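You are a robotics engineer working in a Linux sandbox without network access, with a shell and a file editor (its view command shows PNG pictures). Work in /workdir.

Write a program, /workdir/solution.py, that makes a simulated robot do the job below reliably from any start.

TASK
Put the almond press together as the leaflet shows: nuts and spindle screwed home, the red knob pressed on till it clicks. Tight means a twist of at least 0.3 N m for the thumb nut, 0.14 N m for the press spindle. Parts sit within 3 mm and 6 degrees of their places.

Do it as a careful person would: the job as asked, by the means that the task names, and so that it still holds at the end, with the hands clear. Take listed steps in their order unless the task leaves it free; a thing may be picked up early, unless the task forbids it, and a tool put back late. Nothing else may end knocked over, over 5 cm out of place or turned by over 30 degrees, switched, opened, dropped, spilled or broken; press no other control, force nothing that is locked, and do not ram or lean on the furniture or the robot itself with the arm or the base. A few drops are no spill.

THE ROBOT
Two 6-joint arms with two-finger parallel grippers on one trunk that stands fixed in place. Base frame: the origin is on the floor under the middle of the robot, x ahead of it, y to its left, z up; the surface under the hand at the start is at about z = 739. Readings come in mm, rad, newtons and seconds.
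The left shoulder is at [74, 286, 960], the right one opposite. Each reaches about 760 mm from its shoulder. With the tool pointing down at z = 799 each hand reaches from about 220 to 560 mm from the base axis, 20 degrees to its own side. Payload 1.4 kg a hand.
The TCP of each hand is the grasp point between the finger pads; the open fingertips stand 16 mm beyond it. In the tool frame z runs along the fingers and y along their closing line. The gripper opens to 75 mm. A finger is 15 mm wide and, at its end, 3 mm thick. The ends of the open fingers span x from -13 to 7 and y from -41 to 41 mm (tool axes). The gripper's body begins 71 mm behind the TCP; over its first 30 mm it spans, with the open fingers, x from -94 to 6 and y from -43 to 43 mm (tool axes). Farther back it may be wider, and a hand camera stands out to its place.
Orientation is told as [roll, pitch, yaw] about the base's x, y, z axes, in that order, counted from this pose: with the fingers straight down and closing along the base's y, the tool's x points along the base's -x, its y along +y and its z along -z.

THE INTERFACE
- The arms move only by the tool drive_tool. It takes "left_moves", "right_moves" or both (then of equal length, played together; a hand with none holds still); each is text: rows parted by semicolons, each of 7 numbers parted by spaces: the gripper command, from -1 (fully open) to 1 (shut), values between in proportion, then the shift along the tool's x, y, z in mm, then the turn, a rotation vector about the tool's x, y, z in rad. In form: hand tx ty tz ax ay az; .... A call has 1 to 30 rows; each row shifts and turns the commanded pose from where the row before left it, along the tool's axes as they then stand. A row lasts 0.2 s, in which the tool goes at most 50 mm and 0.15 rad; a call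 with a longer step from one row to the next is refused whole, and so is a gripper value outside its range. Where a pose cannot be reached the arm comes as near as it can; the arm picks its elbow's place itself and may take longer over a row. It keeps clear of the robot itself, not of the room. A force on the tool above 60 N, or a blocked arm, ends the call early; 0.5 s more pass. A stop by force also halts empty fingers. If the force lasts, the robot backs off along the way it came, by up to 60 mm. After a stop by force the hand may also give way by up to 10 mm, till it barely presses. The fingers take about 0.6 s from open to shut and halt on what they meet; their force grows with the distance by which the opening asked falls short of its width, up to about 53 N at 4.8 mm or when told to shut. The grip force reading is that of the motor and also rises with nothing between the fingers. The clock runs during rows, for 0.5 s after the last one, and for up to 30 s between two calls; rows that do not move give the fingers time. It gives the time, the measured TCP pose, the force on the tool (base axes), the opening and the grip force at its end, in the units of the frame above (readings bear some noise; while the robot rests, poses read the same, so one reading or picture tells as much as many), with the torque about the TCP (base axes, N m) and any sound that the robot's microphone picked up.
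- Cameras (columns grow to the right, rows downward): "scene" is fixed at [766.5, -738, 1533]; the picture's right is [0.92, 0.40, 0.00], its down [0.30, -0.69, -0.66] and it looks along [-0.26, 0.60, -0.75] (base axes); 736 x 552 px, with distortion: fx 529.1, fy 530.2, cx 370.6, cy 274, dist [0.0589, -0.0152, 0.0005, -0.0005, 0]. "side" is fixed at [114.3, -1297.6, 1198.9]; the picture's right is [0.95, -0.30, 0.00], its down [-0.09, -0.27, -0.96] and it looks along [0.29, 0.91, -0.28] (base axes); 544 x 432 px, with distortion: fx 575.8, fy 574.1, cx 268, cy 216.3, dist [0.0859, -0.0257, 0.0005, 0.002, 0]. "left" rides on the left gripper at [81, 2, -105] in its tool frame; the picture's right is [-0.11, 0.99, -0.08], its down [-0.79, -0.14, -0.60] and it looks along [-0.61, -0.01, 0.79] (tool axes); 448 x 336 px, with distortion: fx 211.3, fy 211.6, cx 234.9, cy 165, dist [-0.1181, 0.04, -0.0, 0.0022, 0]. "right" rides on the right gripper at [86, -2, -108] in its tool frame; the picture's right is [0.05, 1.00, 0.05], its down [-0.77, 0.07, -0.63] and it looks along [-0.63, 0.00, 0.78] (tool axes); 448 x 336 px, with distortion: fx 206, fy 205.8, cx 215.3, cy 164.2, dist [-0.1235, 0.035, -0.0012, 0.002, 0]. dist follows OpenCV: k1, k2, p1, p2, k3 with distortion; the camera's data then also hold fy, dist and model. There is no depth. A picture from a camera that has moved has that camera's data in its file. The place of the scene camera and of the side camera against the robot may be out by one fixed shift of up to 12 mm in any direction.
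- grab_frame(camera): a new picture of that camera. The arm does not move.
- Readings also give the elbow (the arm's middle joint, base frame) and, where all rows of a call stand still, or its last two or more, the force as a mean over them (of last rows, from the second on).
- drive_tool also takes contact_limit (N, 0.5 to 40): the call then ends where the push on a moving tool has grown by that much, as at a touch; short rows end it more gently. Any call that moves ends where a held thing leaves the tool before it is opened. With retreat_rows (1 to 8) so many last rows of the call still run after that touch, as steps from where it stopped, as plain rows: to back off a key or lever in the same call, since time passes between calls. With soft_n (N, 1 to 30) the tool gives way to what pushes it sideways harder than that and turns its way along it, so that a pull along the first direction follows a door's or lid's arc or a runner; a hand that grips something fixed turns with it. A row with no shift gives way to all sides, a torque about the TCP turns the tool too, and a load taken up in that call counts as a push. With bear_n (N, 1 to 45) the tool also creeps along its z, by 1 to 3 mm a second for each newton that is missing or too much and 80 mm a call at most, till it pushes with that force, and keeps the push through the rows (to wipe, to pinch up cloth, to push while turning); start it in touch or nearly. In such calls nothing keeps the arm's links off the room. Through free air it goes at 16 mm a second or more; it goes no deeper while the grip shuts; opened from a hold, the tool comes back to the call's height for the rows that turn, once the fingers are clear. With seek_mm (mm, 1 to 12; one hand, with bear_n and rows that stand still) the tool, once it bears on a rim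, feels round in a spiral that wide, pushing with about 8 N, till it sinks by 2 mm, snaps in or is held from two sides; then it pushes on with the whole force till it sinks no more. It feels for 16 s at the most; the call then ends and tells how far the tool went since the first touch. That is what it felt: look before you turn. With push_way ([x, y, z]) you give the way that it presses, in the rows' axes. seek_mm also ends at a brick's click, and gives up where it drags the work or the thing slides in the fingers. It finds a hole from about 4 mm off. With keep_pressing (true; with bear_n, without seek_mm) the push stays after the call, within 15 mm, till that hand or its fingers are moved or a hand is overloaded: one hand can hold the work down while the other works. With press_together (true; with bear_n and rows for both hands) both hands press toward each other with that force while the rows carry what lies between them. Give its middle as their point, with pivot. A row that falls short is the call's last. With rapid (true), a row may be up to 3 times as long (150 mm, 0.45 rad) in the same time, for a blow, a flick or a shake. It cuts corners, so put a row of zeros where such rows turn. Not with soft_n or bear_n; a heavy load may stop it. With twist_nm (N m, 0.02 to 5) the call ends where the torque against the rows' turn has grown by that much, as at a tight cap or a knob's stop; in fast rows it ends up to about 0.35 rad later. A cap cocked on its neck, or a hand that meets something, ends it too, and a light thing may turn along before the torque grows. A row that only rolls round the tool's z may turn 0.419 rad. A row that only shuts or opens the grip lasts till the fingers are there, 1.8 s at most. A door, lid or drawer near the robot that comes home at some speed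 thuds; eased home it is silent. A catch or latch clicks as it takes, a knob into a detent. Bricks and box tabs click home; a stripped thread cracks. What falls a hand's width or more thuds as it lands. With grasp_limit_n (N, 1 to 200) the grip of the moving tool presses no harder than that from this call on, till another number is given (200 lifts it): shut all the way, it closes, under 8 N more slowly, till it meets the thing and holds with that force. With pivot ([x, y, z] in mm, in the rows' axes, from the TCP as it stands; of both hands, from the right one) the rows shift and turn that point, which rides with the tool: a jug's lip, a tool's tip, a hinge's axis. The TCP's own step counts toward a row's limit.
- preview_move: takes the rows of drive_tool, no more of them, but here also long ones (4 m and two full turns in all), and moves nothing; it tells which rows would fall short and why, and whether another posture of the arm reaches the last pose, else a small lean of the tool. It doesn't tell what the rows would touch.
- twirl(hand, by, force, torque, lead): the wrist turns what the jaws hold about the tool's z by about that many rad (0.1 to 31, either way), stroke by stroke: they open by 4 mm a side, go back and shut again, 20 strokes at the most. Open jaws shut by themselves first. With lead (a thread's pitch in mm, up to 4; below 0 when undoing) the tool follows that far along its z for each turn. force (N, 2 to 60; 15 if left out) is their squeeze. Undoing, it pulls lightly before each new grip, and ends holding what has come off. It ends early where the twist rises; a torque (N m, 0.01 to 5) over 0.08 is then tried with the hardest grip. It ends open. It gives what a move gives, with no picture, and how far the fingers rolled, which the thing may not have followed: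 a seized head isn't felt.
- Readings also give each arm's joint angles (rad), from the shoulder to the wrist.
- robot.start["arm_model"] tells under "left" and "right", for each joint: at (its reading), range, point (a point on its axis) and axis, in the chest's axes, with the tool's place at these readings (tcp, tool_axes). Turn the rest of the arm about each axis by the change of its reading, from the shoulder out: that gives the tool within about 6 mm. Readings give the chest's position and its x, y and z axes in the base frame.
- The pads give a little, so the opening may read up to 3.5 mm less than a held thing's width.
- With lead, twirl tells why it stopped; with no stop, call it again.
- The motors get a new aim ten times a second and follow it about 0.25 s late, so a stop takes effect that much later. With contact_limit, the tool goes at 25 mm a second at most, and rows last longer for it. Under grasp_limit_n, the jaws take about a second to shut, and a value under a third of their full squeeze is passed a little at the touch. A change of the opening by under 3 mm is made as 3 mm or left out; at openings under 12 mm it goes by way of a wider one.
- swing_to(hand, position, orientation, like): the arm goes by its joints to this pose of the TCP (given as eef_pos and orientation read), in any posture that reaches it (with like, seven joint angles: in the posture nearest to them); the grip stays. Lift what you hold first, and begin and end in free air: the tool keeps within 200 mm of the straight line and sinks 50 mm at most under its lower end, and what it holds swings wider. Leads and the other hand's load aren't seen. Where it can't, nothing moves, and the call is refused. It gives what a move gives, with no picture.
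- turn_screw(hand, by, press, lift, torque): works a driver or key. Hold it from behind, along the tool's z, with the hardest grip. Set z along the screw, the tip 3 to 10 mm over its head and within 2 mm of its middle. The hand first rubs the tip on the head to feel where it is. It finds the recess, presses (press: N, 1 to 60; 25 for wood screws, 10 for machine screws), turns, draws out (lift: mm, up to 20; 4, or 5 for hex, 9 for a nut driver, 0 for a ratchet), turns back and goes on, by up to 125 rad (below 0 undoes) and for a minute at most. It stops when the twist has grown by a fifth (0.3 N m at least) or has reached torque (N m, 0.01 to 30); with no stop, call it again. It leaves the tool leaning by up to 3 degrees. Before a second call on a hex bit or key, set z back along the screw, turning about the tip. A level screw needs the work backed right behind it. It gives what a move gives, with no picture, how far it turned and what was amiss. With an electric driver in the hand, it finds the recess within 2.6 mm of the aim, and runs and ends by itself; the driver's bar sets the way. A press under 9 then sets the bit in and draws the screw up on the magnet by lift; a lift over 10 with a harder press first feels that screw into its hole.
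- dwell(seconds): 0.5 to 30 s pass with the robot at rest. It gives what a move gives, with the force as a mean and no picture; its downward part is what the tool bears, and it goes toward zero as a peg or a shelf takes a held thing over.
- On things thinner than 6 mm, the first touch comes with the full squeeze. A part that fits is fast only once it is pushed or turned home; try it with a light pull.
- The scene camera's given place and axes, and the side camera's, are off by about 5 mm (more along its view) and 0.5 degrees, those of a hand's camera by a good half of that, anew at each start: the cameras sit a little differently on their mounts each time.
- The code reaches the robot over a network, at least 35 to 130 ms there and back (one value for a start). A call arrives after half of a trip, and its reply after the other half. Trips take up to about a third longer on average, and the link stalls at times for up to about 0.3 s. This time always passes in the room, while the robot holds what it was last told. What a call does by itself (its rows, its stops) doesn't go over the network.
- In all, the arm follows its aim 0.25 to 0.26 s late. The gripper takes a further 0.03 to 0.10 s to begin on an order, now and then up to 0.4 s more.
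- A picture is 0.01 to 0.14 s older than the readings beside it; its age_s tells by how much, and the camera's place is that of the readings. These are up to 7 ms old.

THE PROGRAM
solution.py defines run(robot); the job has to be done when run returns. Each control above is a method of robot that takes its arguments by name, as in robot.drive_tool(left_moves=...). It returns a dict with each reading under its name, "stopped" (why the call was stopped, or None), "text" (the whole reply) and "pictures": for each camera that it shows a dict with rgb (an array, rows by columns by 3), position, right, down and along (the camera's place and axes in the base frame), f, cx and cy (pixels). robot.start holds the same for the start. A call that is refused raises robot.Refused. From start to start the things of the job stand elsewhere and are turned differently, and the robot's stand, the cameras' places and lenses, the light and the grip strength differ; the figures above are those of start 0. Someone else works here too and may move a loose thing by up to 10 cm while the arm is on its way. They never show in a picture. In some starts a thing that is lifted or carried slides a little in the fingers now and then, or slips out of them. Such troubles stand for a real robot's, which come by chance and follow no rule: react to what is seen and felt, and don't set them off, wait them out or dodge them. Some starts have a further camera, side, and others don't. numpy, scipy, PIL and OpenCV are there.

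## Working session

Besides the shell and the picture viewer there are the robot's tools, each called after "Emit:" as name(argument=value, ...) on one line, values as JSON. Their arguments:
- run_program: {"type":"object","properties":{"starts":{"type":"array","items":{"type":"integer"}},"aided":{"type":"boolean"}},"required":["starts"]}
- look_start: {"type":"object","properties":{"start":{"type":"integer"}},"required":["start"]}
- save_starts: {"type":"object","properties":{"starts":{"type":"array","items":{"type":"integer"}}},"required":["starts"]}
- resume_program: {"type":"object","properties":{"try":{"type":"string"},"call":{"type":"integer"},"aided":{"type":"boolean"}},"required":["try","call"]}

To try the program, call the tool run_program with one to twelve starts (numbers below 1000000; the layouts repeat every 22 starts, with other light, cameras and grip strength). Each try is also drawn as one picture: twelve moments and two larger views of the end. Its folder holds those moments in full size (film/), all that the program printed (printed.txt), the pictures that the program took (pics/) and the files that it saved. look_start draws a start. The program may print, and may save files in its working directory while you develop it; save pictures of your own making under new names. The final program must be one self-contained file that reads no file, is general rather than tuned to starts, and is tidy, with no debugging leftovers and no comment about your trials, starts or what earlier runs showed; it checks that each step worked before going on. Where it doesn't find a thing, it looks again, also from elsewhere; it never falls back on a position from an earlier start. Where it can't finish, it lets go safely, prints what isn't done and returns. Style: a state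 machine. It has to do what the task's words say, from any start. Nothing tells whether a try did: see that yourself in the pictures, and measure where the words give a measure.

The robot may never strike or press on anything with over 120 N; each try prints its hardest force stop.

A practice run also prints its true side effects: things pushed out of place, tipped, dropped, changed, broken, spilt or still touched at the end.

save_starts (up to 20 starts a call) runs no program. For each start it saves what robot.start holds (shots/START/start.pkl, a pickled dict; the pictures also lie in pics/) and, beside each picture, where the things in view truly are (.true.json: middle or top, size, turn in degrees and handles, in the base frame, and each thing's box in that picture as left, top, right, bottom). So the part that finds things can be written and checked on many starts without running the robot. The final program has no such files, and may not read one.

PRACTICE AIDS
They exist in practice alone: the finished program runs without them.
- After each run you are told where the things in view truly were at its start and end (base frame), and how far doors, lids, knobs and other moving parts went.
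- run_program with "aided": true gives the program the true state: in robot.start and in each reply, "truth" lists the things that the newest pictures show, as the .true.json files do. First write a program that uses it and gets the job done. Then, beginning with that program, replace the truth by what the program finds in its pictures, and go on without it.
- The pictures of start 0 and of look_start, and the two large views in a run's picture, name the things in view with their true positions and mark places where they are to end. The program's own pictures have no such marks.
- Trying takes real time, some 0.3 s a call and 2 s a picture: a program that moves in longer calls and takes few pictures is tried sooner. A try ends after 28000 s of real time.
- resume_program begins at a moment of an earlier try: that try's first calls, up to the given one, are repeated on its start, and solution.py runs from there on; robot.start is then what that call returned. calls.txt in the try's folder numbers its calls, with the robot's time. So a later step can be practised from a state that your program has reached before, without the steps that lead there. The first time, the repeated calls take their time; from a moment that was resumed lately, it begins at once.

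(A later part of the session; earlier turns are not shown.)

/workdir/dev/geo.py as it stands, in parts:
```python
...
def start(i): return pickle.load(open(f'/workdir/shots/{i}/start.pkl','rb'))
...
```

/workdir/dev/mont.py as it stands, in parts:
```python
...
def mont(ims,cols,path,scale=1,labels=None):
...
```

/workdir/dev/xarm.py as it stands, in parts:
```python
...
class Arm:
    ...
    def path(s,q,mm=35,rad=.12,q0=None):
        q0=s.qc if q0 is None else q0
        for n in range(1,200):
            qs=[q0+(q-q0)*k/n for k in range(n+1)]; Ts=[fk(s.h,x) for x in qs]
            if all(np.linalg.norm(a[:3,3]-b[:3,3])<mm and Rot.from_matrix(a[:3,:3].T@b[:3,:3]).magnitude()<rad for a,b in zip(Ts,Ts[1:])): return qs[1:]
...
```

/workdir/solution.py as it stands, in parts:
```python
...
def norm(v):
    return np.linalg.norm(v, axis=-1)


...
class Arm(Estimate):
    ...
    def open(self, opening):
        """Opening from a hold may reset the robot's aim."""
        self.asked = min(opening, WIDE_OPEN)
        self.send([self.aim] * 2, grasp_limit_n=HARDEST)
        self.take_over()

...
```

Emit:
run_program(starts=[213,214,215,216,217,218,219,242,243,256])

```text
start 213: the program ran to its end; ended at 2260 s after 1168 calls; force stops 0; side effects: none; picture: runs/061_start213/film.png
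truly, at the start (base frame, mm): press base middle [516.0, 100.0, 846.0], turned -53.0 degrees; catch cup middle [314.0, 319.0, 763.0], turned 91.0 degrees; cup strainer middle [593.0, 370.0, 757.0], turned 109.0 degrees; drip pan middle [455.0, 300.0, 756.0], turned -106.0 degrees; sieve plate middle [415.0, 653.0, 754.0], turned -51.0 degrees; pulp basket middle [342.0, 448.0, 773.0], turned -12.0 degrees; press ram middle [577.0, 533.0, 777.0], turned -74.0 degrees; thrust cap middle [303.0, 58.0, 751.0], turned -60.0 degrees; press yoke middle [727.0, -104.0, 754.0], turned -66.0 degrees; spacer tube middle [476.0, -86.0, 800.0], turned -79.0 degrees; spacer tube middle [524.0, -128.0, 800.0], turned 97.0 degrees; press spindle middle [390.0, -116.0, 755.0], turned 152.0 degrees; press knob middle [313.0, -215.0, 752.0], turned -78.0 degrees; thumb nut middle [345.0, 182.0, 752.0], turned 92.0 degrees; thumb nut middle [335.0, 261.0, 752.0], turned -54.0 degrees; spindle holder middle [524.0, -128.0, 759.0], turned -41.0 degrees
truly, at the end (base frame, mm): press base middle [378.0, 211.0, 846.0], turned -101.0 degrees; catch cup middle [317.0, 223.0, 784.0], turned 158.0 degrees; cup strainer middle [318.0, 224.0, 800.0], turned 59.0 degrees; drip pan middle [391.0, 208.0, 829.0], turned -101.0 degrees; sieve plate middle [410.0, 204.0, 832.0], turned -103.0 degrees; pulp basket middle [410.0, 204.0, 856.0], turned -90.0 degrees; press ram middle [410.0, 205.0, 860.0], turned -106.0 degrees; thrust cap middle [411.0, 205.0, 891.0], turned -21.0 degrees; press yoke middle [411.0, 203.0, 931.0], turned -101.0 degrees; spacer tube middle [396.0, 128.0, 869.0], turned -69.0 degrees; spacer tube middle [427.0, 279.0, 869.0], turned 137.0 degrees; press spindle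 middle [411.0, 203.0, 942.0], turned 35.0 degrees; press knob middle [411.0, 203.0, 980.0], turned -19.0 degrees; thumb nut middle [426.0, 279.0, 942.0], turned 117.0 degrees; thumb nut middle [396.0, 129.0, 942.0], turned -23.0 degrees

start 214: the program ran to its end; ended at 2128 s after 1084 calls; force stops 0; side effects: none; picture: runs/061_start214/film.png
truly, at the start (base frame, mm): press base middle [533.0, -104.0, 843.0], turned -76.0 degrees; catch cup middle [339.0, -213.0, 762.0], turned -146.0 degrees; cup strainer middle [701.0, -493.0, 756.0], turned -57.0 degrees; drip pan middle [591.0, 132.0, 755.0], turned 168.0 degrees; sieve plate middle [429.0, -580.0, 754.0], turned 39.0 degrees; pulp basket middle [502.0, 282.0, 773.0], turned 153.0 degrees; press ram middle [340.0, -86.0, 776.0], turned -36.0 degrees; thrust cap middle [532.0, -548.0, 751.0], turned -59.0 degrees; press yoke middle [425.0, -329.0, 754.0], turned 144.0 degrees; spacer tube middle [548.0, -358.0, 799.0], turned 128.0 degrees; spacer tube middle [564.0, -417.0, 799.0], turned 51.0 degrees; press spindle middle [620.0, -271.0, 755.0], turned 47.0 degrees; press knob middle [301.0, 236.0, 752.0], turned -40.0 degrees; thumb nut middle [487.0, -503.0, 752.0], turned 7.0 degrees; thumb nut middle [387.0, 19.0, 752.0], turned 125.0 degrees; spindle holder middle [564.0, -417.0, 758.0], turned -75.0 degrees
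truly, at the end (base frame, mm): press base middle [368.0, -152.0, 843.0], turned -75.0 degrees; catch cup middle [311.0, -167.0, 783.0], turned -131.0 degrees; cup strainer middle [311.0, -167.0, 798.0], turned 9.0 degrees; drip pan middle [382.0, -148.0, 826.0], turned -75.0 degrees; sieve plate middle [400.0, -143.0, 829.0], turned 104.0 degrees; pulp basket middle [400.0, -143.0, 852.0], turned 99.0 degrees; press ram middle [400.0, -143.0, 856.0], turned -37.0 degrees; thrust cap middle [401.0, -142.0, 886.0], turned -4.0 degrees; press yoke middle [399.0, -144.0, 924.0], turned -75.0 degrees; spacer tube middle [419.0, -215.0, 865.0], turned 148.0 degrees; spacer tube middle [381.0, -71.0, 865.0], turned 92.0 degrees; press spindle middle [399.0, -144.0, 935.0], turned -47.0 degrees; press knob middle [399.0, -144.0, 972.0], turned -125.0 degrees; thumb nut middle [380.0, -72.0, 936.0], turned -153.0 degrees; thumb nut middle [419.0, -214.0, 936.0], turned -139.0 degrees; spindle holder middle [565.0, -418.0, 758.0], turned -74.0 degrees

start 215: the program ran to its end; ended at 2191 s after 1111 calls; force stops 0; side effects: none; picture: runs/061_start215/film.png
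truly, at the start (base frame, mm): press base middle [516.0, 206.0, 843.0], turned -53.0 degrees; catch cup middle [302.0, 232.0, 758.0], turned 150.0 degrees; cup strainer middle [351.0, -60.0, 752.0], turned -147.0 degrees; drip pan middle [413.0, 437.0, 751.0], turned -82.0 degrees; sieve plate middle [514.0, 685.0, 750.0], turned -159.0 degrees; pulp basket middle [369.0, 591.0, 769.0], turned -61.0 degrees; press ram middle [583.0, 453.0, 773.0], turned 42.0 degrees; thrust cap middle [257.0, 451.0, 746.0], turned -14.0 degrees; press yoke middle [738.0, -28.0, 750.0], turned -69.0 degrees; spacer tube middle [569.0, -33.0, 797.0], turned -84.0 degrees; spacer tube middle [586.0, -95.0, 797.0], turned -34.0 degrees; press spindle middle [411.0, -142.0, 751.0], turned -164.0 degrees; press knob middle [514.0, -305.0, 747.0], turned 3.0 degrees; thumb nut middle [346.0, 295.0, 748.0], turned -144.0 degrees; thumb nut middle [407.0, -25.0, 748.0], turned -60.0 degrees
truly, at the end (base frame, mm): press base middle [384.0, 309.0, 843.0], turned -82.0 degrees; catch cup middle [324.0, 300.0, 780.0], turned -113.0 degrees; cup strainer middle [325.0, 301.0, 796.0], turned -139.0 degrees; drip pan middle [399.0, 310.0, 826.0], turned -83.0 degrees; sieve plate middle [418.0, 313.0, 828.0], turned 128.0 degrees; pulp basket middle [419.0, 313.0, 853.0], turned -133.0 degrees; press ram middle [418.0, 314.0, 857.0], turned 29.0 degrees; thrust cap middle [419.0, 314.0, 889.0], turned -87.0 degrees; press yoke middle [418.0, 313.0, 929.0], turned -83.0 degrees; spacer tube middle [430.0, 236.0, 866.0], turned -65.0 degrees; spacer tube middle [409.0, 391.0, 866.0], turned -4.0 degrees; press spindle middle [418.0, 313.0, 940.0], turned -168.0 degrees; press knob middle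 [418.0, 313.0, 978.0], turned 90.0 degrees; thumb nut middle [409.0, 390.0, 941.0], turned 56.0 degrees; thumb nut middle [429.0, 237.0, 941.0], turned -162.0 degrees

start 216: the program ran to its end; ended at 1801 s after 939 calls; force stops 0; side effects: none; picture: runs/061_start216/film.png
truly, at the start (base frame, mm): press base middle [392.0, -71.0, 831.0], turned -172.0 degrees; catch cup middle [240.0, 127.0, 751.0], turned 77.0 degrees; cup strainer middle [234.0, -32.0, 745.0], turned 32.0 degrees; drip pan middle [572.0, 56.0, 744.0], turned -169.0 degrees; sieve plate middle [314.0, 350.0, 743.0], turned -144.0 degrees; pulp basket middle [345.0, -304.0, 761.0], turned 71.0 degrees; press ram middle [489.0, 181.0, 765.0], turned 21.0 degrees; thrust cap middle [527.0, -553.0, 740.0], turned 36.0 degrees; press yoke middle [414.0, -475.0, 743.0], turned 95.0 degrees; spacer tube middle [637.0, -384.0, 787.0], turned -27.0 degrees; spacer tube middle [631.0, -444.0, 787.0], turned 8.0 degrees; press spindle middle [353.0, -523.0, 744.0], turned -159.0 degrees; press knob middle [506.0, -321.0, 741.0], turned 103.0 degrees; thumb nut middle [477.0, -201.0, 741.0], turned 69.0 degrees; thumb nut middle [431.0, -604.0, 741.0], turned -147.0 degrees
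truly, at the end (base frame, mm): press base middle [305.0, -49.0, 831.0], turned -162.0 degrees; catch cup middle [286.0, 8.0, 772.0], turned -154.0 degrees; cup strainer middle [287.0, 8.0, 787.0], turned -79.0 degrees; drip pan middle [309.0, -63.0, 815.0], turned -161.0 degrees; sieve plate middle [314.0, -80.0, 817.0], turned 124.0 degrees; pulp basket middle [314.0, -80.0, 840.0], turned 137.0 degrees; press ram middle [314.0, -81.0, 844.0], turned -14.0 degrees; thrust cap middle [314.0, -82.0, 874.0], turned 84.0 degrees; press yoke middle [314.0, -80.0, 912.0], turned -162.0 degrees; spacer tube middle [246.0, -103.0, 853.0], turned 26.0 degrees; spacer tube middle [384.0, -57.0, 853.0], turned 51.0 degrees; press spindle middle [314.0, -80.0, 922.0], turned 130.0 degrees; press knob middle [314.0, -80.0, 958.0], turned 142.0 degrees; thumb nut middle [246.0, -103.0, 923.0], turned -40.0 degrees; thumb nut middle [384.0, -57.0, 923.0], turned 137.0 degrees

start 217: the program ran to its end; ended at 2226 s after 1139 calls; force stops 0; side effects: none; picture: runs/061_start217/film.png
truly, at the start (base frame, mm): press base middle [554.0, 200.0, 842.0], turned -152.0 degrees; catch cup middle [220.0, 524.0, 762.0], turned 169.0 degrees; cup strainer middle [366.0, -254.0, 757.0], turned -105.0 degrees; drip pan middle [479.0, 436.0, 756.0], turned 145.0 degrees; sieve plate middle [353.0, 518.0, 754.0], turned -66.0 degrees; pulp basket middle [460.0, 658.0, 772.0], turned -73.0 degrees; press ram middle [383.0, 366.0, 776.0], turned 111.0 degrees; thrust cap middle [333.0, -65.0, 751.0], turned 154.0 degrees; press yoke middle [348.0, 64.0, 754.0], turned 117.0 degrees; spacer tube middle [543.0, 7.0, 798.0], turned -178.0 degrees; spacer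 tube middle [537.0, -53.0, 798.0], turned 19.0 degrees; press spindle middle [732.0, 29.0, 755.0], turned 59.0 degrees; press knob middle [349.0, 675.0, 752.0], turned -131.0 degrees; thumb nut middle [489.0, -294.0, 752.0], turned -127.0 degrees; thumb nut middle [395.0, -106.0, 752.0], turned -123.0 degrees; spindle holder middle [537.0, -53.0, 758.0], turned -96.0 degrees
truly, at the end (base frame, mm): press base middle [353.0, 398.0, 842.0], turned -135.0 degrees; catch cup middle [312.0, 439.0, 783.0], turned -116.0 degrees; cup strainer middle [312.0, 439.0, 798.0], turned -60.0 degrees; drip pan middle [362.0, 389.0, 826.0], turned -134.0 degrees; sieve plate middle [376.0, 375.0, 828.0], turned -150.0 degrees; pulp basket middle [375.0, 375.0, 851.0], turned -88.0 degrees; press ram middle [375.0, 375.0, 855.0], turned 86.0 degrees; thrust cap middle [376.0, 375.0, 885.0], turned -141.0 degrees; press yoke middle [376.0, 375.0, 922.0], turned -135.0 degrees; spacer tube middle [325.0, 323.0, 864.0], turned -138.0 degrees; spacer tube middle [428.0, 426.0, 864.0], turned 49.0 degrees; press spindle middle [376.0, 375.0, 933.0], turned -127.0 degrees; press knob middle [376.0, 375.0, 969.0], turned -166.0 degrees; thumb nut middle [427.0, 426.0, 934.0], turned -101.0 degrees; thumb nut middle [324.0, 323.0, 934.0], turned -136.0 degrees

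start 218: the program ran to its end; ended at 2071 s after 1096 calls; force stops 0; side effects: none; picture: runs/061_start218/film.png
truly, at the start (base frame, mm): press base middle [391.0, -140.0, 829.0], turned 2.0 degrees; catch cup middle [378.0, 227.0, 751.0], turned 126.0 degrees; cup strainer middle [517.0, -554.0, 745.0], turned 97.0 degrees; drip pan middle [438.0, 92.0, 744.0], turned -63.0 degrees; sieve plate middle [419.0, -420.0, 743.0], turned -142.0 degrees; pulp basket middle [526.0, 237.0, 761.0], turned 18.0 degrees; press ram middle [658.0, -56.0, 764.0], turned 45.0 degrees; thrust cap middle [648.0, -134.0, 739.0], turned -72.0 degrees; press yoke middle [506.0, -395.0, 743.0], turned -71.0 degrees; spacer tube middle [577.0, -356.0, 786.0], turned -81.0 degrees; spacer tube middle [615.0, -402.0, 786.0], turned -26.0 degrees; press spindle middle [420.0, -316.0, 743.0], turned -113.0 degrees; press knob middle [280.0, 342.0, 740.0], turned 125.0 degrees; thumb nut middle [568.0, -262.0, 741.0], turned 50.0 degrees; thumb nut middle [265.0, 203.0, 741.0], turned 84.0 degrees; spindle holder middle [615.0, -402.0, 747.0], turned -51.0 degrees
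truly, at the end (base frame, mm): press base middle [350.0, -127.0, 829.0], turned -4.0 degrees; catch cup middle [347.0, -184.0, 771.0], turned 50.0 degrees; cup strainer middle [348.0, -184.0, 786.0], turned -148.0 degrees; drip pan middle [352.0, -113.0, 813.0], turned -5.0 degrees; sieve plate middle [353.0, -94.0, 816.0], turned -56.0 degrees; pulp basket middle [353.0, -94.0, 838.0], turned 3.0 degrees; press ram middle [353.0, -95.0, 842.0], turned 86.0 degrees; thrust cap middle [352.0, -95.0, 872.0], turned -56.0 degrees; press yoke middle [353.0, -95.0, 909.0], turned -4.0 degrees; spacer tube middle [282.0, -89.0, 851.0], turned -67.0 degrees; spacer tube middle [425.0, -99.0, 851.0], turned 6.0 degrees; press spindle middle [353.0, -95.0, 919.0], turned -170.0 degrees; press knob middle [353.0, -95.0, 955.0], turned -10.0 degrees; thumb nut middle [281.0, -89.0, 920.0], turned 159.0 degrees; thumb nut middle [425.0, -100.0, 920.0], turned 107.0 degrees

start 219: the program ran to its end; ended at 2291 s after 1145 calls; force stops 0; side effects: none; picture: runs/061_start219/film.png
truly, at the start (base frame, mm): press base middle [425.0, -205.0, 836.0], turned 88.0 degrees; catch cup middle [276.0, -222.0, 752.0], turned -51.0 degrees; cup strainer middle [305.0, -622.0, 746.0], turned 78.0 degrees; drip pan middle [592.0, 107.0, 745.0], turned 17.0 degrees; sieve plate middle [372.0, -513.0, 743.0], turned -85.0 degrees; pulp basket middle [518.0, -16.0, 763.0], turned 7.0 degrees; press ram middle [325.0, 219.0, 767.0], turned 167.0 degrees; thrust cap middle [438.0, -378.0, 740.0], turned -116.0 degrees; press yoke middle [478.0, -555.0, 743.0], turned 76.0 degrees; spacer tube middle [583.0, -439.0, 790.0], turned 29.0 degrees; spacer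 tube middle [563.0, -500.0, 790.0], turned -146.0 degrees; press spindle middle [623.0, -218.0, 744.0], turned -152.0 degrees; press knob middle [449.0, 199.0, 741.0], turned -135.0 degrees; thumb nut middle [297.0, 31.0, 741.0], turned 97.0 degrees; thumb nut middle [489.0, -759.0, 741.0], turned -34.0 degrees; spindle holder middle [563.0, -500.0, 748.0], turned -108.0 degrees
truly, at the end (base frame, mm): press base middle [424.0, -206.0, 836.0], turned 88.0 degrees; catch cup middle [486.0, -209.0, 774.0], turned 7.0 degrees; cup strainer middle [486.0, -208.0, 790.0], turned 137.0 degrees; drip pan middle [409.0, -206.0, 819.0], turned 87.0 degrees; sieve plate middle [389.0, -204.0, 821.0], turned -37.0 degrees; pulp basket middle [389.0, -204.0, 846.0], turned 55.0 degrees; press ram middle [388.0, -205.0, 850.0], turned 85.0 degrees; thrust cap middle [388.0, -205.0, 881.0], turned -78.0 degrees; press yoke middle [389.0, -204.0, 921.0], turned -93.0 degrees; spacer tube middle [387.0, -282.0, 859.0], turned 47.0 degrees; spacer tube middle [393.0, -127.0, 859.0], turned -97.0 degrees; press spindle middle [389.0, -204.0, 932.0], turned -73.0 degrees; press knob middle [389.0, -204.0, 970.0], turned -167.0 degrees; thumb nut middle [392.0, -128.0, 933.0], turned -136.0 degrees; thumb nut middle [386.0, -281.0, 933.0], turned 175.0 degrees

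start 242: the program ran to its end; ended at 2078 s after 1059 calls; force stops 0; side effects: none; picture: runs/061_start242/film.png
truly, at the start (base frame, mm): press base middle [476.0, -94.0, 839.0], turned -166.0 degrees; catch cup middle [309.0, -40.0, 757.0], turned 131.0 degrees; cup strainer middle [254.0, 220.0, 752.0], turned -147.0 degrees; drip pan middle [413.0, 134.0, 751.0], turned -70.0 degrees; sieve plate middle [290.0, 366.0, 749.0], turned 52.0 degrees; pulp basket middle [429.0, 373.0, 768.0], turned -8.0 degrees; press ram middle [589.0, 248.0, 772.0], turned -91.0 degrees; thrust cap middle [690.0, -434.0, 746.0], turned -46.0 degrees; press yoke middle [465.0, -355.0, 749.0], turned -73.0 degrees; spacer tube middle [585.0, -302.0, 794.0], turned -168.0 degrees; spacer tube middle [590.0, -365.0, 794.0], turned -8.0 degrees; press spindle middle [643.0, -158.0, 750.0], turned -49.0 degrees; press knob middle [372.0, -398.0, 747.0], turned 142.0 degrees; thumb nut middle [377.0, -314.0, 747.0], turned 87.0 degrees; thumb nut middle [576.0, -518.0, 747.0], turned 36.0 degrees; spindle holder middle [590.0, -365.0, 753.0], turned -85.0 degrees
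truly, at the end (base frame, mm): press base middle [356.0, -106.0, 839.0], turned -156.0 degrees; catch cup middle [333.0, -51.0, 779.0], turned -151.0 degrees; cup strainer middle [332.0, -50.0, 794.0], turned -142.0 degrees; drip pan middle [362.0, -119.0, 823.0], turned -156.0 degrees; sieve plate middle [369.0, -136.0, 825.0], turned 67.0 degrees; pulp basket middle [369.0, -136.0, 849.0], turned -48.0 degrees; press ram middle [370.0, -136.0, 853.0], turned -137.0 degrees; thrust cap middle [370.0, -137.0, 883.0], turned -12.0 degrees; press yoke middle [370.0, -137.0, 922.0], turned 24.0 degrees; spacer tube middle [439.0, -106.0, 862.0], turned -138.0 degrees; spacer tube middle [302.0, -167.0, 862.0], turned 21.0 degrees; press spindle middle [370.0, -137.0, 933.0], turned -73.0 degrees; press knob middle [370.0, -137.0, 970.0], turned -174.0 degrees; thumb nut middle [439.0, -106.0, 934.0], turned -178.0 degrees; thumb nut middle [301.0, -168.0, 934.0], turned 151.0 degrees

start 243: the program ran to its end; ended at 1814 s after 918 calls; force stops 0; side effects: none; picture: runs/061_start243/film.png
truly, at the start (base frame, mm): press base middle [517.0, -262.0, 846.0], turned 79.0 degrees; catch cup middle [276.0, -217.0, 764.0], turned -13.0 degrees; cup strainer middle [500.0, 150.0, 758.0], turned -10.0 degrees; drip pan middle [450.0, -29.0, 757.0], turned -118.0 degrees; sieve plate middle [582.0, 246.0, 755.0], turned 28.0 degrees; pulp basket middle [659.0, -68.0, 774.0], turned 49.0 degrees; press ram middle [572.0, 74.0, 778.0], turned -34.0 degrees; thrust cap middle [382.0, -457.0, 752.0], turned 163.0 degrees; press yoke middle [225.0, -721.0, 755.0], turned -170.0 degrees; spacer tube middle [577.0, -457.0, 801.0], turned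 170.0 degrees; spacer tube middle [571.0, -520.0, 801.0], turned -178.0 degrees; press spindle middle [363.0, -620.0, 756.0], turned 0.0 degrees; press knob middle [314.0, -98.0, 753.0], turned -28.0 degrees; thumb nut middle [248.0, -322.0, 753.0], turned -81.0 degrees; thumb nut middle [413.0, -633.0, 753.0], turned 179.0 degrees; spindle holder middle [571.0, -520.0, 760.0], turned -96.0 degrees
truly, at the end (base frame, mm): press base middle [445.0, -203.0, 846.0], turned 98.0 degrees; catch cup middle [506.0, -194.0, 785.0], turned -95.0 degrees; cup strainer middle [507.0, -194.0, 800.0], turned -52.0 degrees; drip pan middle [431.0, -204.0, 829.0], turned 98.0 degrees; sieve plate middle [411.0, -208.0, 832.0], turned 16.0 degrees; pulp basket middle [410.0, -207.0, 855.0], turned 68.0 degrees; press ram middle [410.0, -208.0, 859.0], turned -56.0 degrees; thrust cap middle [410.0, -208.0, 890.0], turned -150.0 degrees; press yoke middle [411.0, -208.0, 929.0], turned -82.0 degrees; spacer tube middle [423.0, -282.0, 868.0], turned -166.0 degrees; spacer tube middle [401.0, -132.0, 868.0], turned -126.0 degrees; press spindle middle [411.0, -208.0, 940.0], turned -158.0 degrees; press knob middle [411.0, -208.0, 978.0], turned 138.0 degrees; thumb nut middle [422.0, -282.0, 941.0], turned -9.0 degrees; thumb nut middle [401.0, -133.0, 941.0], turned -60.0 degrees; spindle holder middle [571.0, -520.0, 760.0], turned -96.0 degrees

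start 256: the program ran to its end; ended at 2102 s after 1112 calls; force stops 0; side effects: none; picture: runs/061_start256/film.png
truly, at the start (base frame, mm): press base middle [534.0, 154.0, 848.0], turned -102.0 degrees; catch cup middle [344.0, 265.0, 764.0], turned -4.0 degrees; cup strainer middle [406.0, 390.0, 758.0], turned -103.0 degrees; drip pan middle [512.0, 359.0, 757.0], turned -89.0 degrees; sieve plate middle [490.0, -233.0, 756.0], turned 52.0 degrees; pulp basket middle [434.0, 591.0, 775.0], turned 82.0 degrees; press ram middle [629.0, 406.0, 779.0], turned 148.0 degrees; thrust cap middle [402.0, -8.0, 752.0], turned -139.0 degrees; press yoke middle [511.0, -77.0, 756.0], turned 95.0 degrees; spacer tube middle [622.0, -52.0, 802.0], turned -106.0 degrees; spacer tube middle [607.0, -115.0, 802.0], turned 110.0 degrees; press spindle middle [678.0, 35.0, 757.0], turned 72.0 degrees; press knob middle [480.0, 452.0, 753.0], turned 101.0 degrees; thumb nut middle [514.0, -340.0, 754.0], turned 142.0 degrees; thumb nut middle [318.0, -318.0, 754.0], turned -13.0 degrees
truly, at the end (base frame, mm): press base middle [384.0, 214.0, 848.0], turned -107.0 degrees; catch cup middle [324.0, 232.0, 786.0], turned -22.0 degrees; cup strainer middle [325.0, 231.0, 802.0], turned -150.0 degrees; drip pan middle [399.0, 210.0, 831.0], turned -109.0 degrees; sieve plate middle [417.0, 203.0, 834.0], turned 54.0 degrees; pulp basket middle [417.0, 203.0, 858.0], turned 70.0 degrees; press ram middle [416.0, 203.0, 862.0], turned 122.0 degrees; thrust cap middle [416.0, 203.0, 894.0], turned -117.0 degrees; press yoke middle [417.0, 204.0, 934.0], turned 73.0 degrees; spacer tube middle [394.0, 131.0, 871.0], turned -79.0 degrees; spacer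 tube middle [439.0, 277.0, 871.0], turned 137.0 degrees; press spindle middle [417.0, 204.0, 945.0], turned 173.0 degrees; press knob middle [417.0, 204.0, 983.0], turned 64.0 degrees; thumb nut middle [440.0, 278.0, 946.0], turned 66.0 degrees; thumb nut middle [394.0, 130.0, 946.0], turned -70.0 degrees
```

```bash
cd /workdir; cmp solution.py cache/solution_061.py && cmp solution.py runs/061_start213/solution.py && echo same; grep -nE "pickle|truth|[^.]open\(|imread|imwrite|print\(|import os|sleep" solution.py
python3 - <<'EOF'
import numpy as np
# base xy,yaw, nut-to-nut span, then sieve,basket,ram,cap,yoke,spindle,knob
R={213:((378,211),-101,153,[(410,204),(410,204),(410,205),(411,205),(411,203)]),214:((368,-152),-75,148,[(400,-143),(401,-142),(399,-144)]),
215:((384,309),-82,155,[(418,313),(419,313),(418,314),(419,314)]),216:((305,-49),-162,146,[(314,-80),(314,-81),(314,-82)]),
217:((353,398),-135,146,[(376,375),(375,375)]),218:((350,-127),-4,144,[(353,-94),(353,-95),(352,-95)]),219:((424,-206),88,154,[(389,-204),(388,-205)]),
242:((356,-106),-156,151,[(369,-136),(370,-136),(370,-137)]),243:((445,-203),98,151,[(411,-208),(410,-207),(410,-208)]),256:((384,214),-107,155,[(417,203),(416,203),(417,204)])}
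for k,(b,y,s,ps) in R.items():
    a=np.radians(y); ax=np.array(b)+33.6*s/150*np.array([-np.sin(a),np.cos(a)]); print(k,'worst off axis %.1f'%max(np.linalg.norm(p-ax) for p in ps),end='; ')
print()
import glob
for f in sorted(glob.glob('/workdir/runs/061_*/calls.txt')):
    L=[l.split() for l in open(f) if l[0].isdigit()]; s=''.join(l[3][0] for l in L); import re
    print(f.split('/')[-2],[(L[m.start()][0],round(float(L[m.start()][1])),s[m.start()-3:m.end()+4]) for m in re.finditer('s{2,}',s) if m.start()>3 and (len(m.group())>2 or 'sds' in s[m.end()-1:m.end()+2])])
EOF
python3 - <<'EOF'
import sys,glob,cv2; sys.path.insert(0,'/workdir/dev'); from mont import mont
fs=[sorted(glob.glob(d+'/film/*.png'))[-1] for d in sorted(glob.glob('/workdir/runs/061_*'))]
import numpy as np
ims=[]
for f in fs:
    im=cv2.imread(f)[...,::-1].astype(float); red=cv2.GaussianBlur((im[...,0]+8)/(im[...,1]+8)*(im[...,2]>0.8*im[...,1]),(0,0),4); v,u=np.unravel_index(red.argmax(),red.shape)
    p=np.pad(im,((150,150),(150,150),(0,0))); ims.append(p[v+150-35:v+150+165,u+150-90:u+150+90].astype('uint8').copy())
mont(ims,5,'/workdir/v/a.png',1.6,[f.split('/')[3][4:] for f in fs])
EOF
```

```text
same
921:    def open(self, opening):
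2800:            print(f"Not fitted: {', '.join(seat.kind for seat in self.seats)}. Last trouble: {self.trouble}.")
213 worst off axis 1.7; 214 worst off axis 1.7; 215 worst off axis 1.0; 216 worst off axis 2.2; 217 worst off axis 1.1; 218 worst off axis 1.1; 219 worst off axis 1.5; 242 worst off axis 1.2; 243 worst off axis 1.7; 256 worst off axis 1.5; 
061_start213 [('117', 261, 'dgdssdsdd'), ('1161', 2251, 'dsdsssssssd')]
061_start214 [('1076', 2116, 'dddssdsss'), ('1079', 2119, 'ssdsssssd')]
061_start215 [('1104', 2182, 'dsdsssssssd')]
061_start216 [('931', 1790, 'dddssdsss'), ('934', 1793, 'ssdsssssd')]
061_start217 [('109', 229, 'dgdssdsss'), ('112', 232, 'ssdsssdgdg'), ('1132', 2218, 'dsdsssssssd')]
061_start218 [('1088', 2060, 'dddssdsss'), ('1091', 2062, 'ssdsssssd')]
061_start219 [('36', 96, 'dgdssdsdg'), ('1137', 2280, 'dddssdsss'), ('1140', 2283, 'ssdsssssd')]
061_start242 [('851', 1643, 'dddsssdsdd'), ('873', 1700, 'dddssdsdd'), ('1051', 2067, 'dddssdsss'), ('1054', 2070, 'ssdsssssd')]
061_start243 [('910', 1803, 'dddssdsss'), ('913', 1806, 'ssdsssssd')]
061_start256 [('881', 1683, 'gdgsssdgdd'), ('1105', 2093, 'dsdsssssssd')]
```

View /workdir/v/a.png

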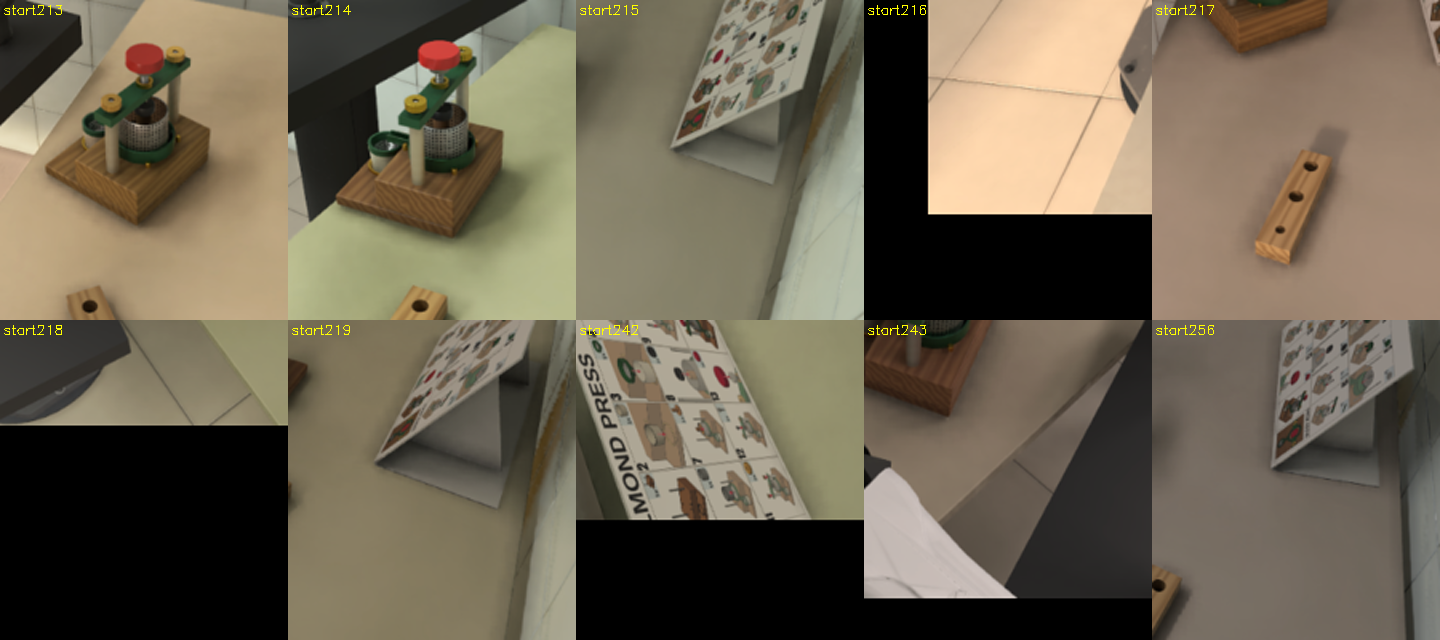

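```bash
cd /workdir && python3 - <<'EOF'
import sys,glob,cv2; sys.path.insert(0,'/workdir/dev'); from mont import mont
fs=[sorted(glob.glob(d+'/film/*.png'))[-1] for d in sorted(glob.glob('/workdir/runs/061_*'))][2:]
mont([cv2.imread(f)[...,::-1].copy() for f in fs],4,'/workdir/v/a.png',0.6,[f.split('/')[3][4:] for f in fs])
EOF
sed -n 872,892p runs/061_start256/calls.txt | awk '{printf "%s:%s%s ", $1,$2,substr($4,1,1)}'; echo; sed -n 840,880p runs/061_start242/calls.txt | awk '{printf "%s:%s%s ", $1,$2,substr($4,1,1)}'; echo; sed -n 92,125p runs/061_start217/calls.txt | awk '{printf "%s:%s%s ", $1,$2,substr($4,1,1)}'
```

```text
872:1673.4g 873:1673.8g 874:1675.4d 875:1676.6d 876:1677.3s 877:1678.3d 878:1678.3g 879:1680.6d 880:1680.7g 881:1682.6s 882:1683.4s 883:1684.2s 884:1689.6d 885:1689.6g 886:1706.2d 887:1709.0d 888:1709.0g 889:1710.9d 890:1713.5d 891:1715.3d 892:1716.6d 
840:1624.3d 841:1624.4g 842:1626.4d 843:1628.6d 844:1630.4d 845:1632.2d 846:1634.0d 847:1636.0d 848:1637.4d 849:1639.8d 850:1642.6d 851:1643.4s 852:1644.2s 853:1645.1s 854:1646.3d 855:1647.1s 856:1649.5d 857:1656.2d 858:1657.2d 859:1657.3g 860:1662.5d 861:1662.6g 862:1668.9d 863:1669.0g 864:1685.4d 865:1685.5g 866:1687.5d 867:1689.9d 868:1691.8d 869:1693.6d 870:1695.4d 871:1697.2d 872:1698.8d 873:1699.7s 874:1700.5s 875:1701.8d 876:1702.6s 877:1705.0d 878:1711.7d 879:1713.3d 880:1713.4g 
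92:208.0d 93:209.5d 94:211.1d 95:211.2g 96:212.8d 97:212.9g 98:214.6d 99:214.6g 100:216.7d 101:216.7g 102:219.4d 103:219.5g 104:222.3d 105:222.4g 106:225.3d 107:225.3g 108:228.2d 109:229.0s 110:229.8s 111:230.9d 112:231.7s 113:232.5s 114:233.3s 115:238.7d 116:238.7g 117:242.4d 118:242.5g 119:248.9d 120:249.0g 121:266.6d 122:269.8d 123:269.9g 124:271.8d 125:274.0d 
```

View /workdir/v/a.png

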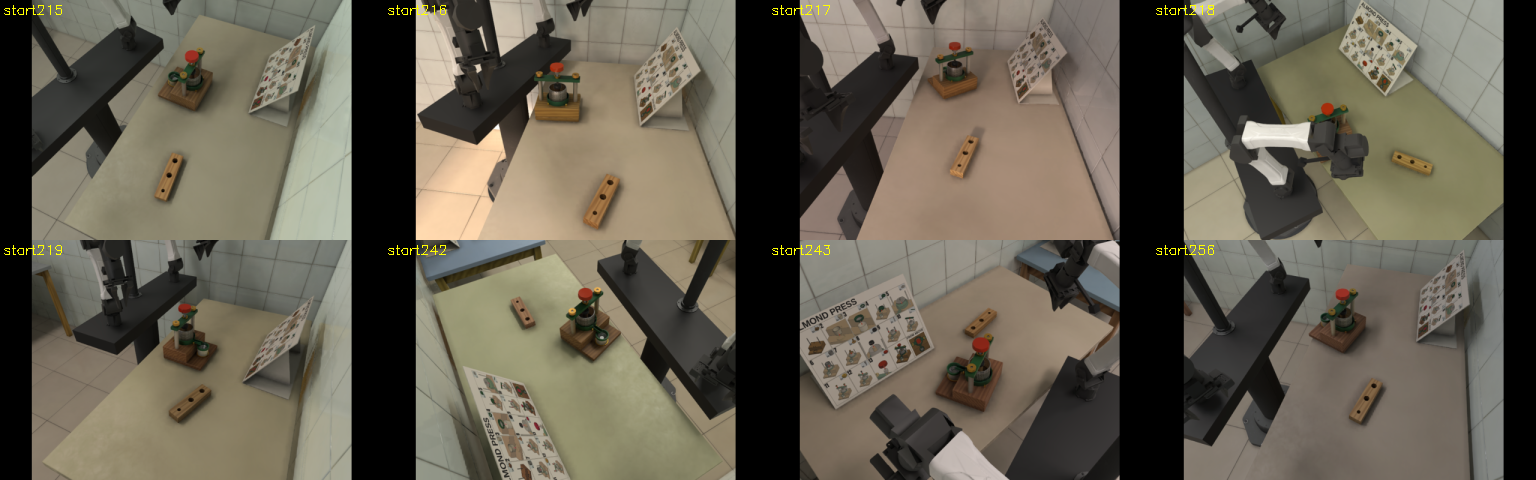

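```bash
cd /workdir && python3 - <<'EOF'
import sys,glob,cv2; sys.path.insert(0,'/workdir/dev'); from mont import mont
ims=[];names=[]
for run,call in ((213,117),(217,109),(219,36),(242,851),(242,873),(256,881)):
    d=f'/workdir/runs/061_start{run}'; L=[l.split() for l in open(d+'/calls.txt') if l[0].isdigit()]
    G=[int(l[0]) for l in L if l[3]=='grab_frame']; P=sorted([p for p in glob.glob(d+'/pics/*.png') if not p.split('/')[-1].startswith('000_')],key=lambda p:int(p.split('/')[-1].split('_')[0]))
    k=sum(g<call for g in G); print(run,len(G),len(P),''.join(l[3][0] for l in L[call-10:call+14]))
    hand=[i for i,p in enumerate(P) if 'left' in p or 'right' in p]
    for i in [max(i for i in hand if i<k),min(i for i in hand if i>=k)]:
        ims.append(cv2.imread(P[i])[...,::-1].copy()); names.append(f'{run} call {G[i]}')
mont(ims,4,'/workdir/v/a.png',0.8,names)
EOF
```

```text
213 323 323 dgdgdgdgdssdsddssdgdgdgd
217 334 334 dgdgdgdgdssdsssdgdgdgddg
219 353 353 dgdgdgdgdssdsdgdgdgdgddd
242 320 320 dddddddddsssdsdddgdgdgdg
242 320 320 dgdddddddssdsdddgdgdgdgd
256 320 320 ggddsdgdgsssdgddgddddddg
```

View /workdir/v/a.png

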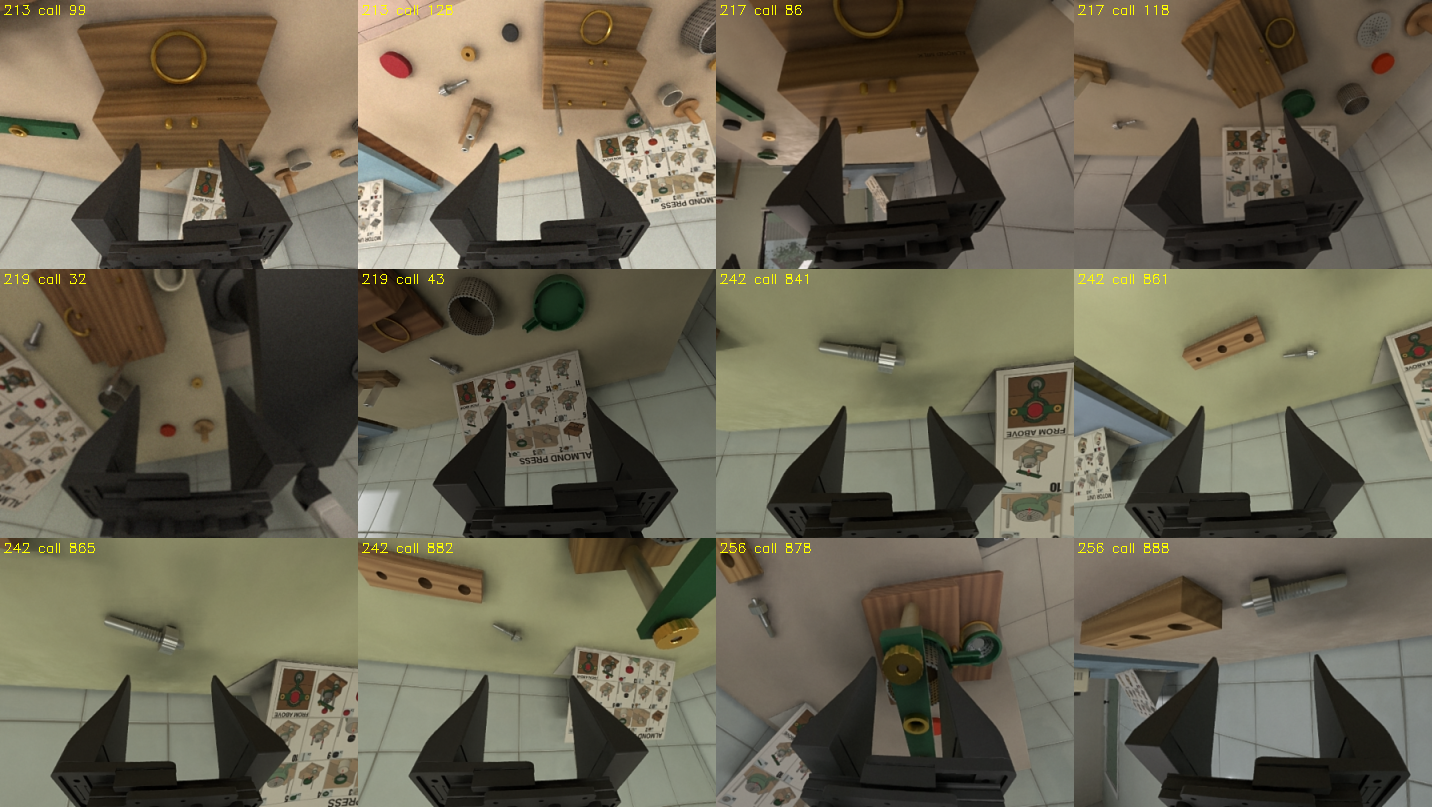

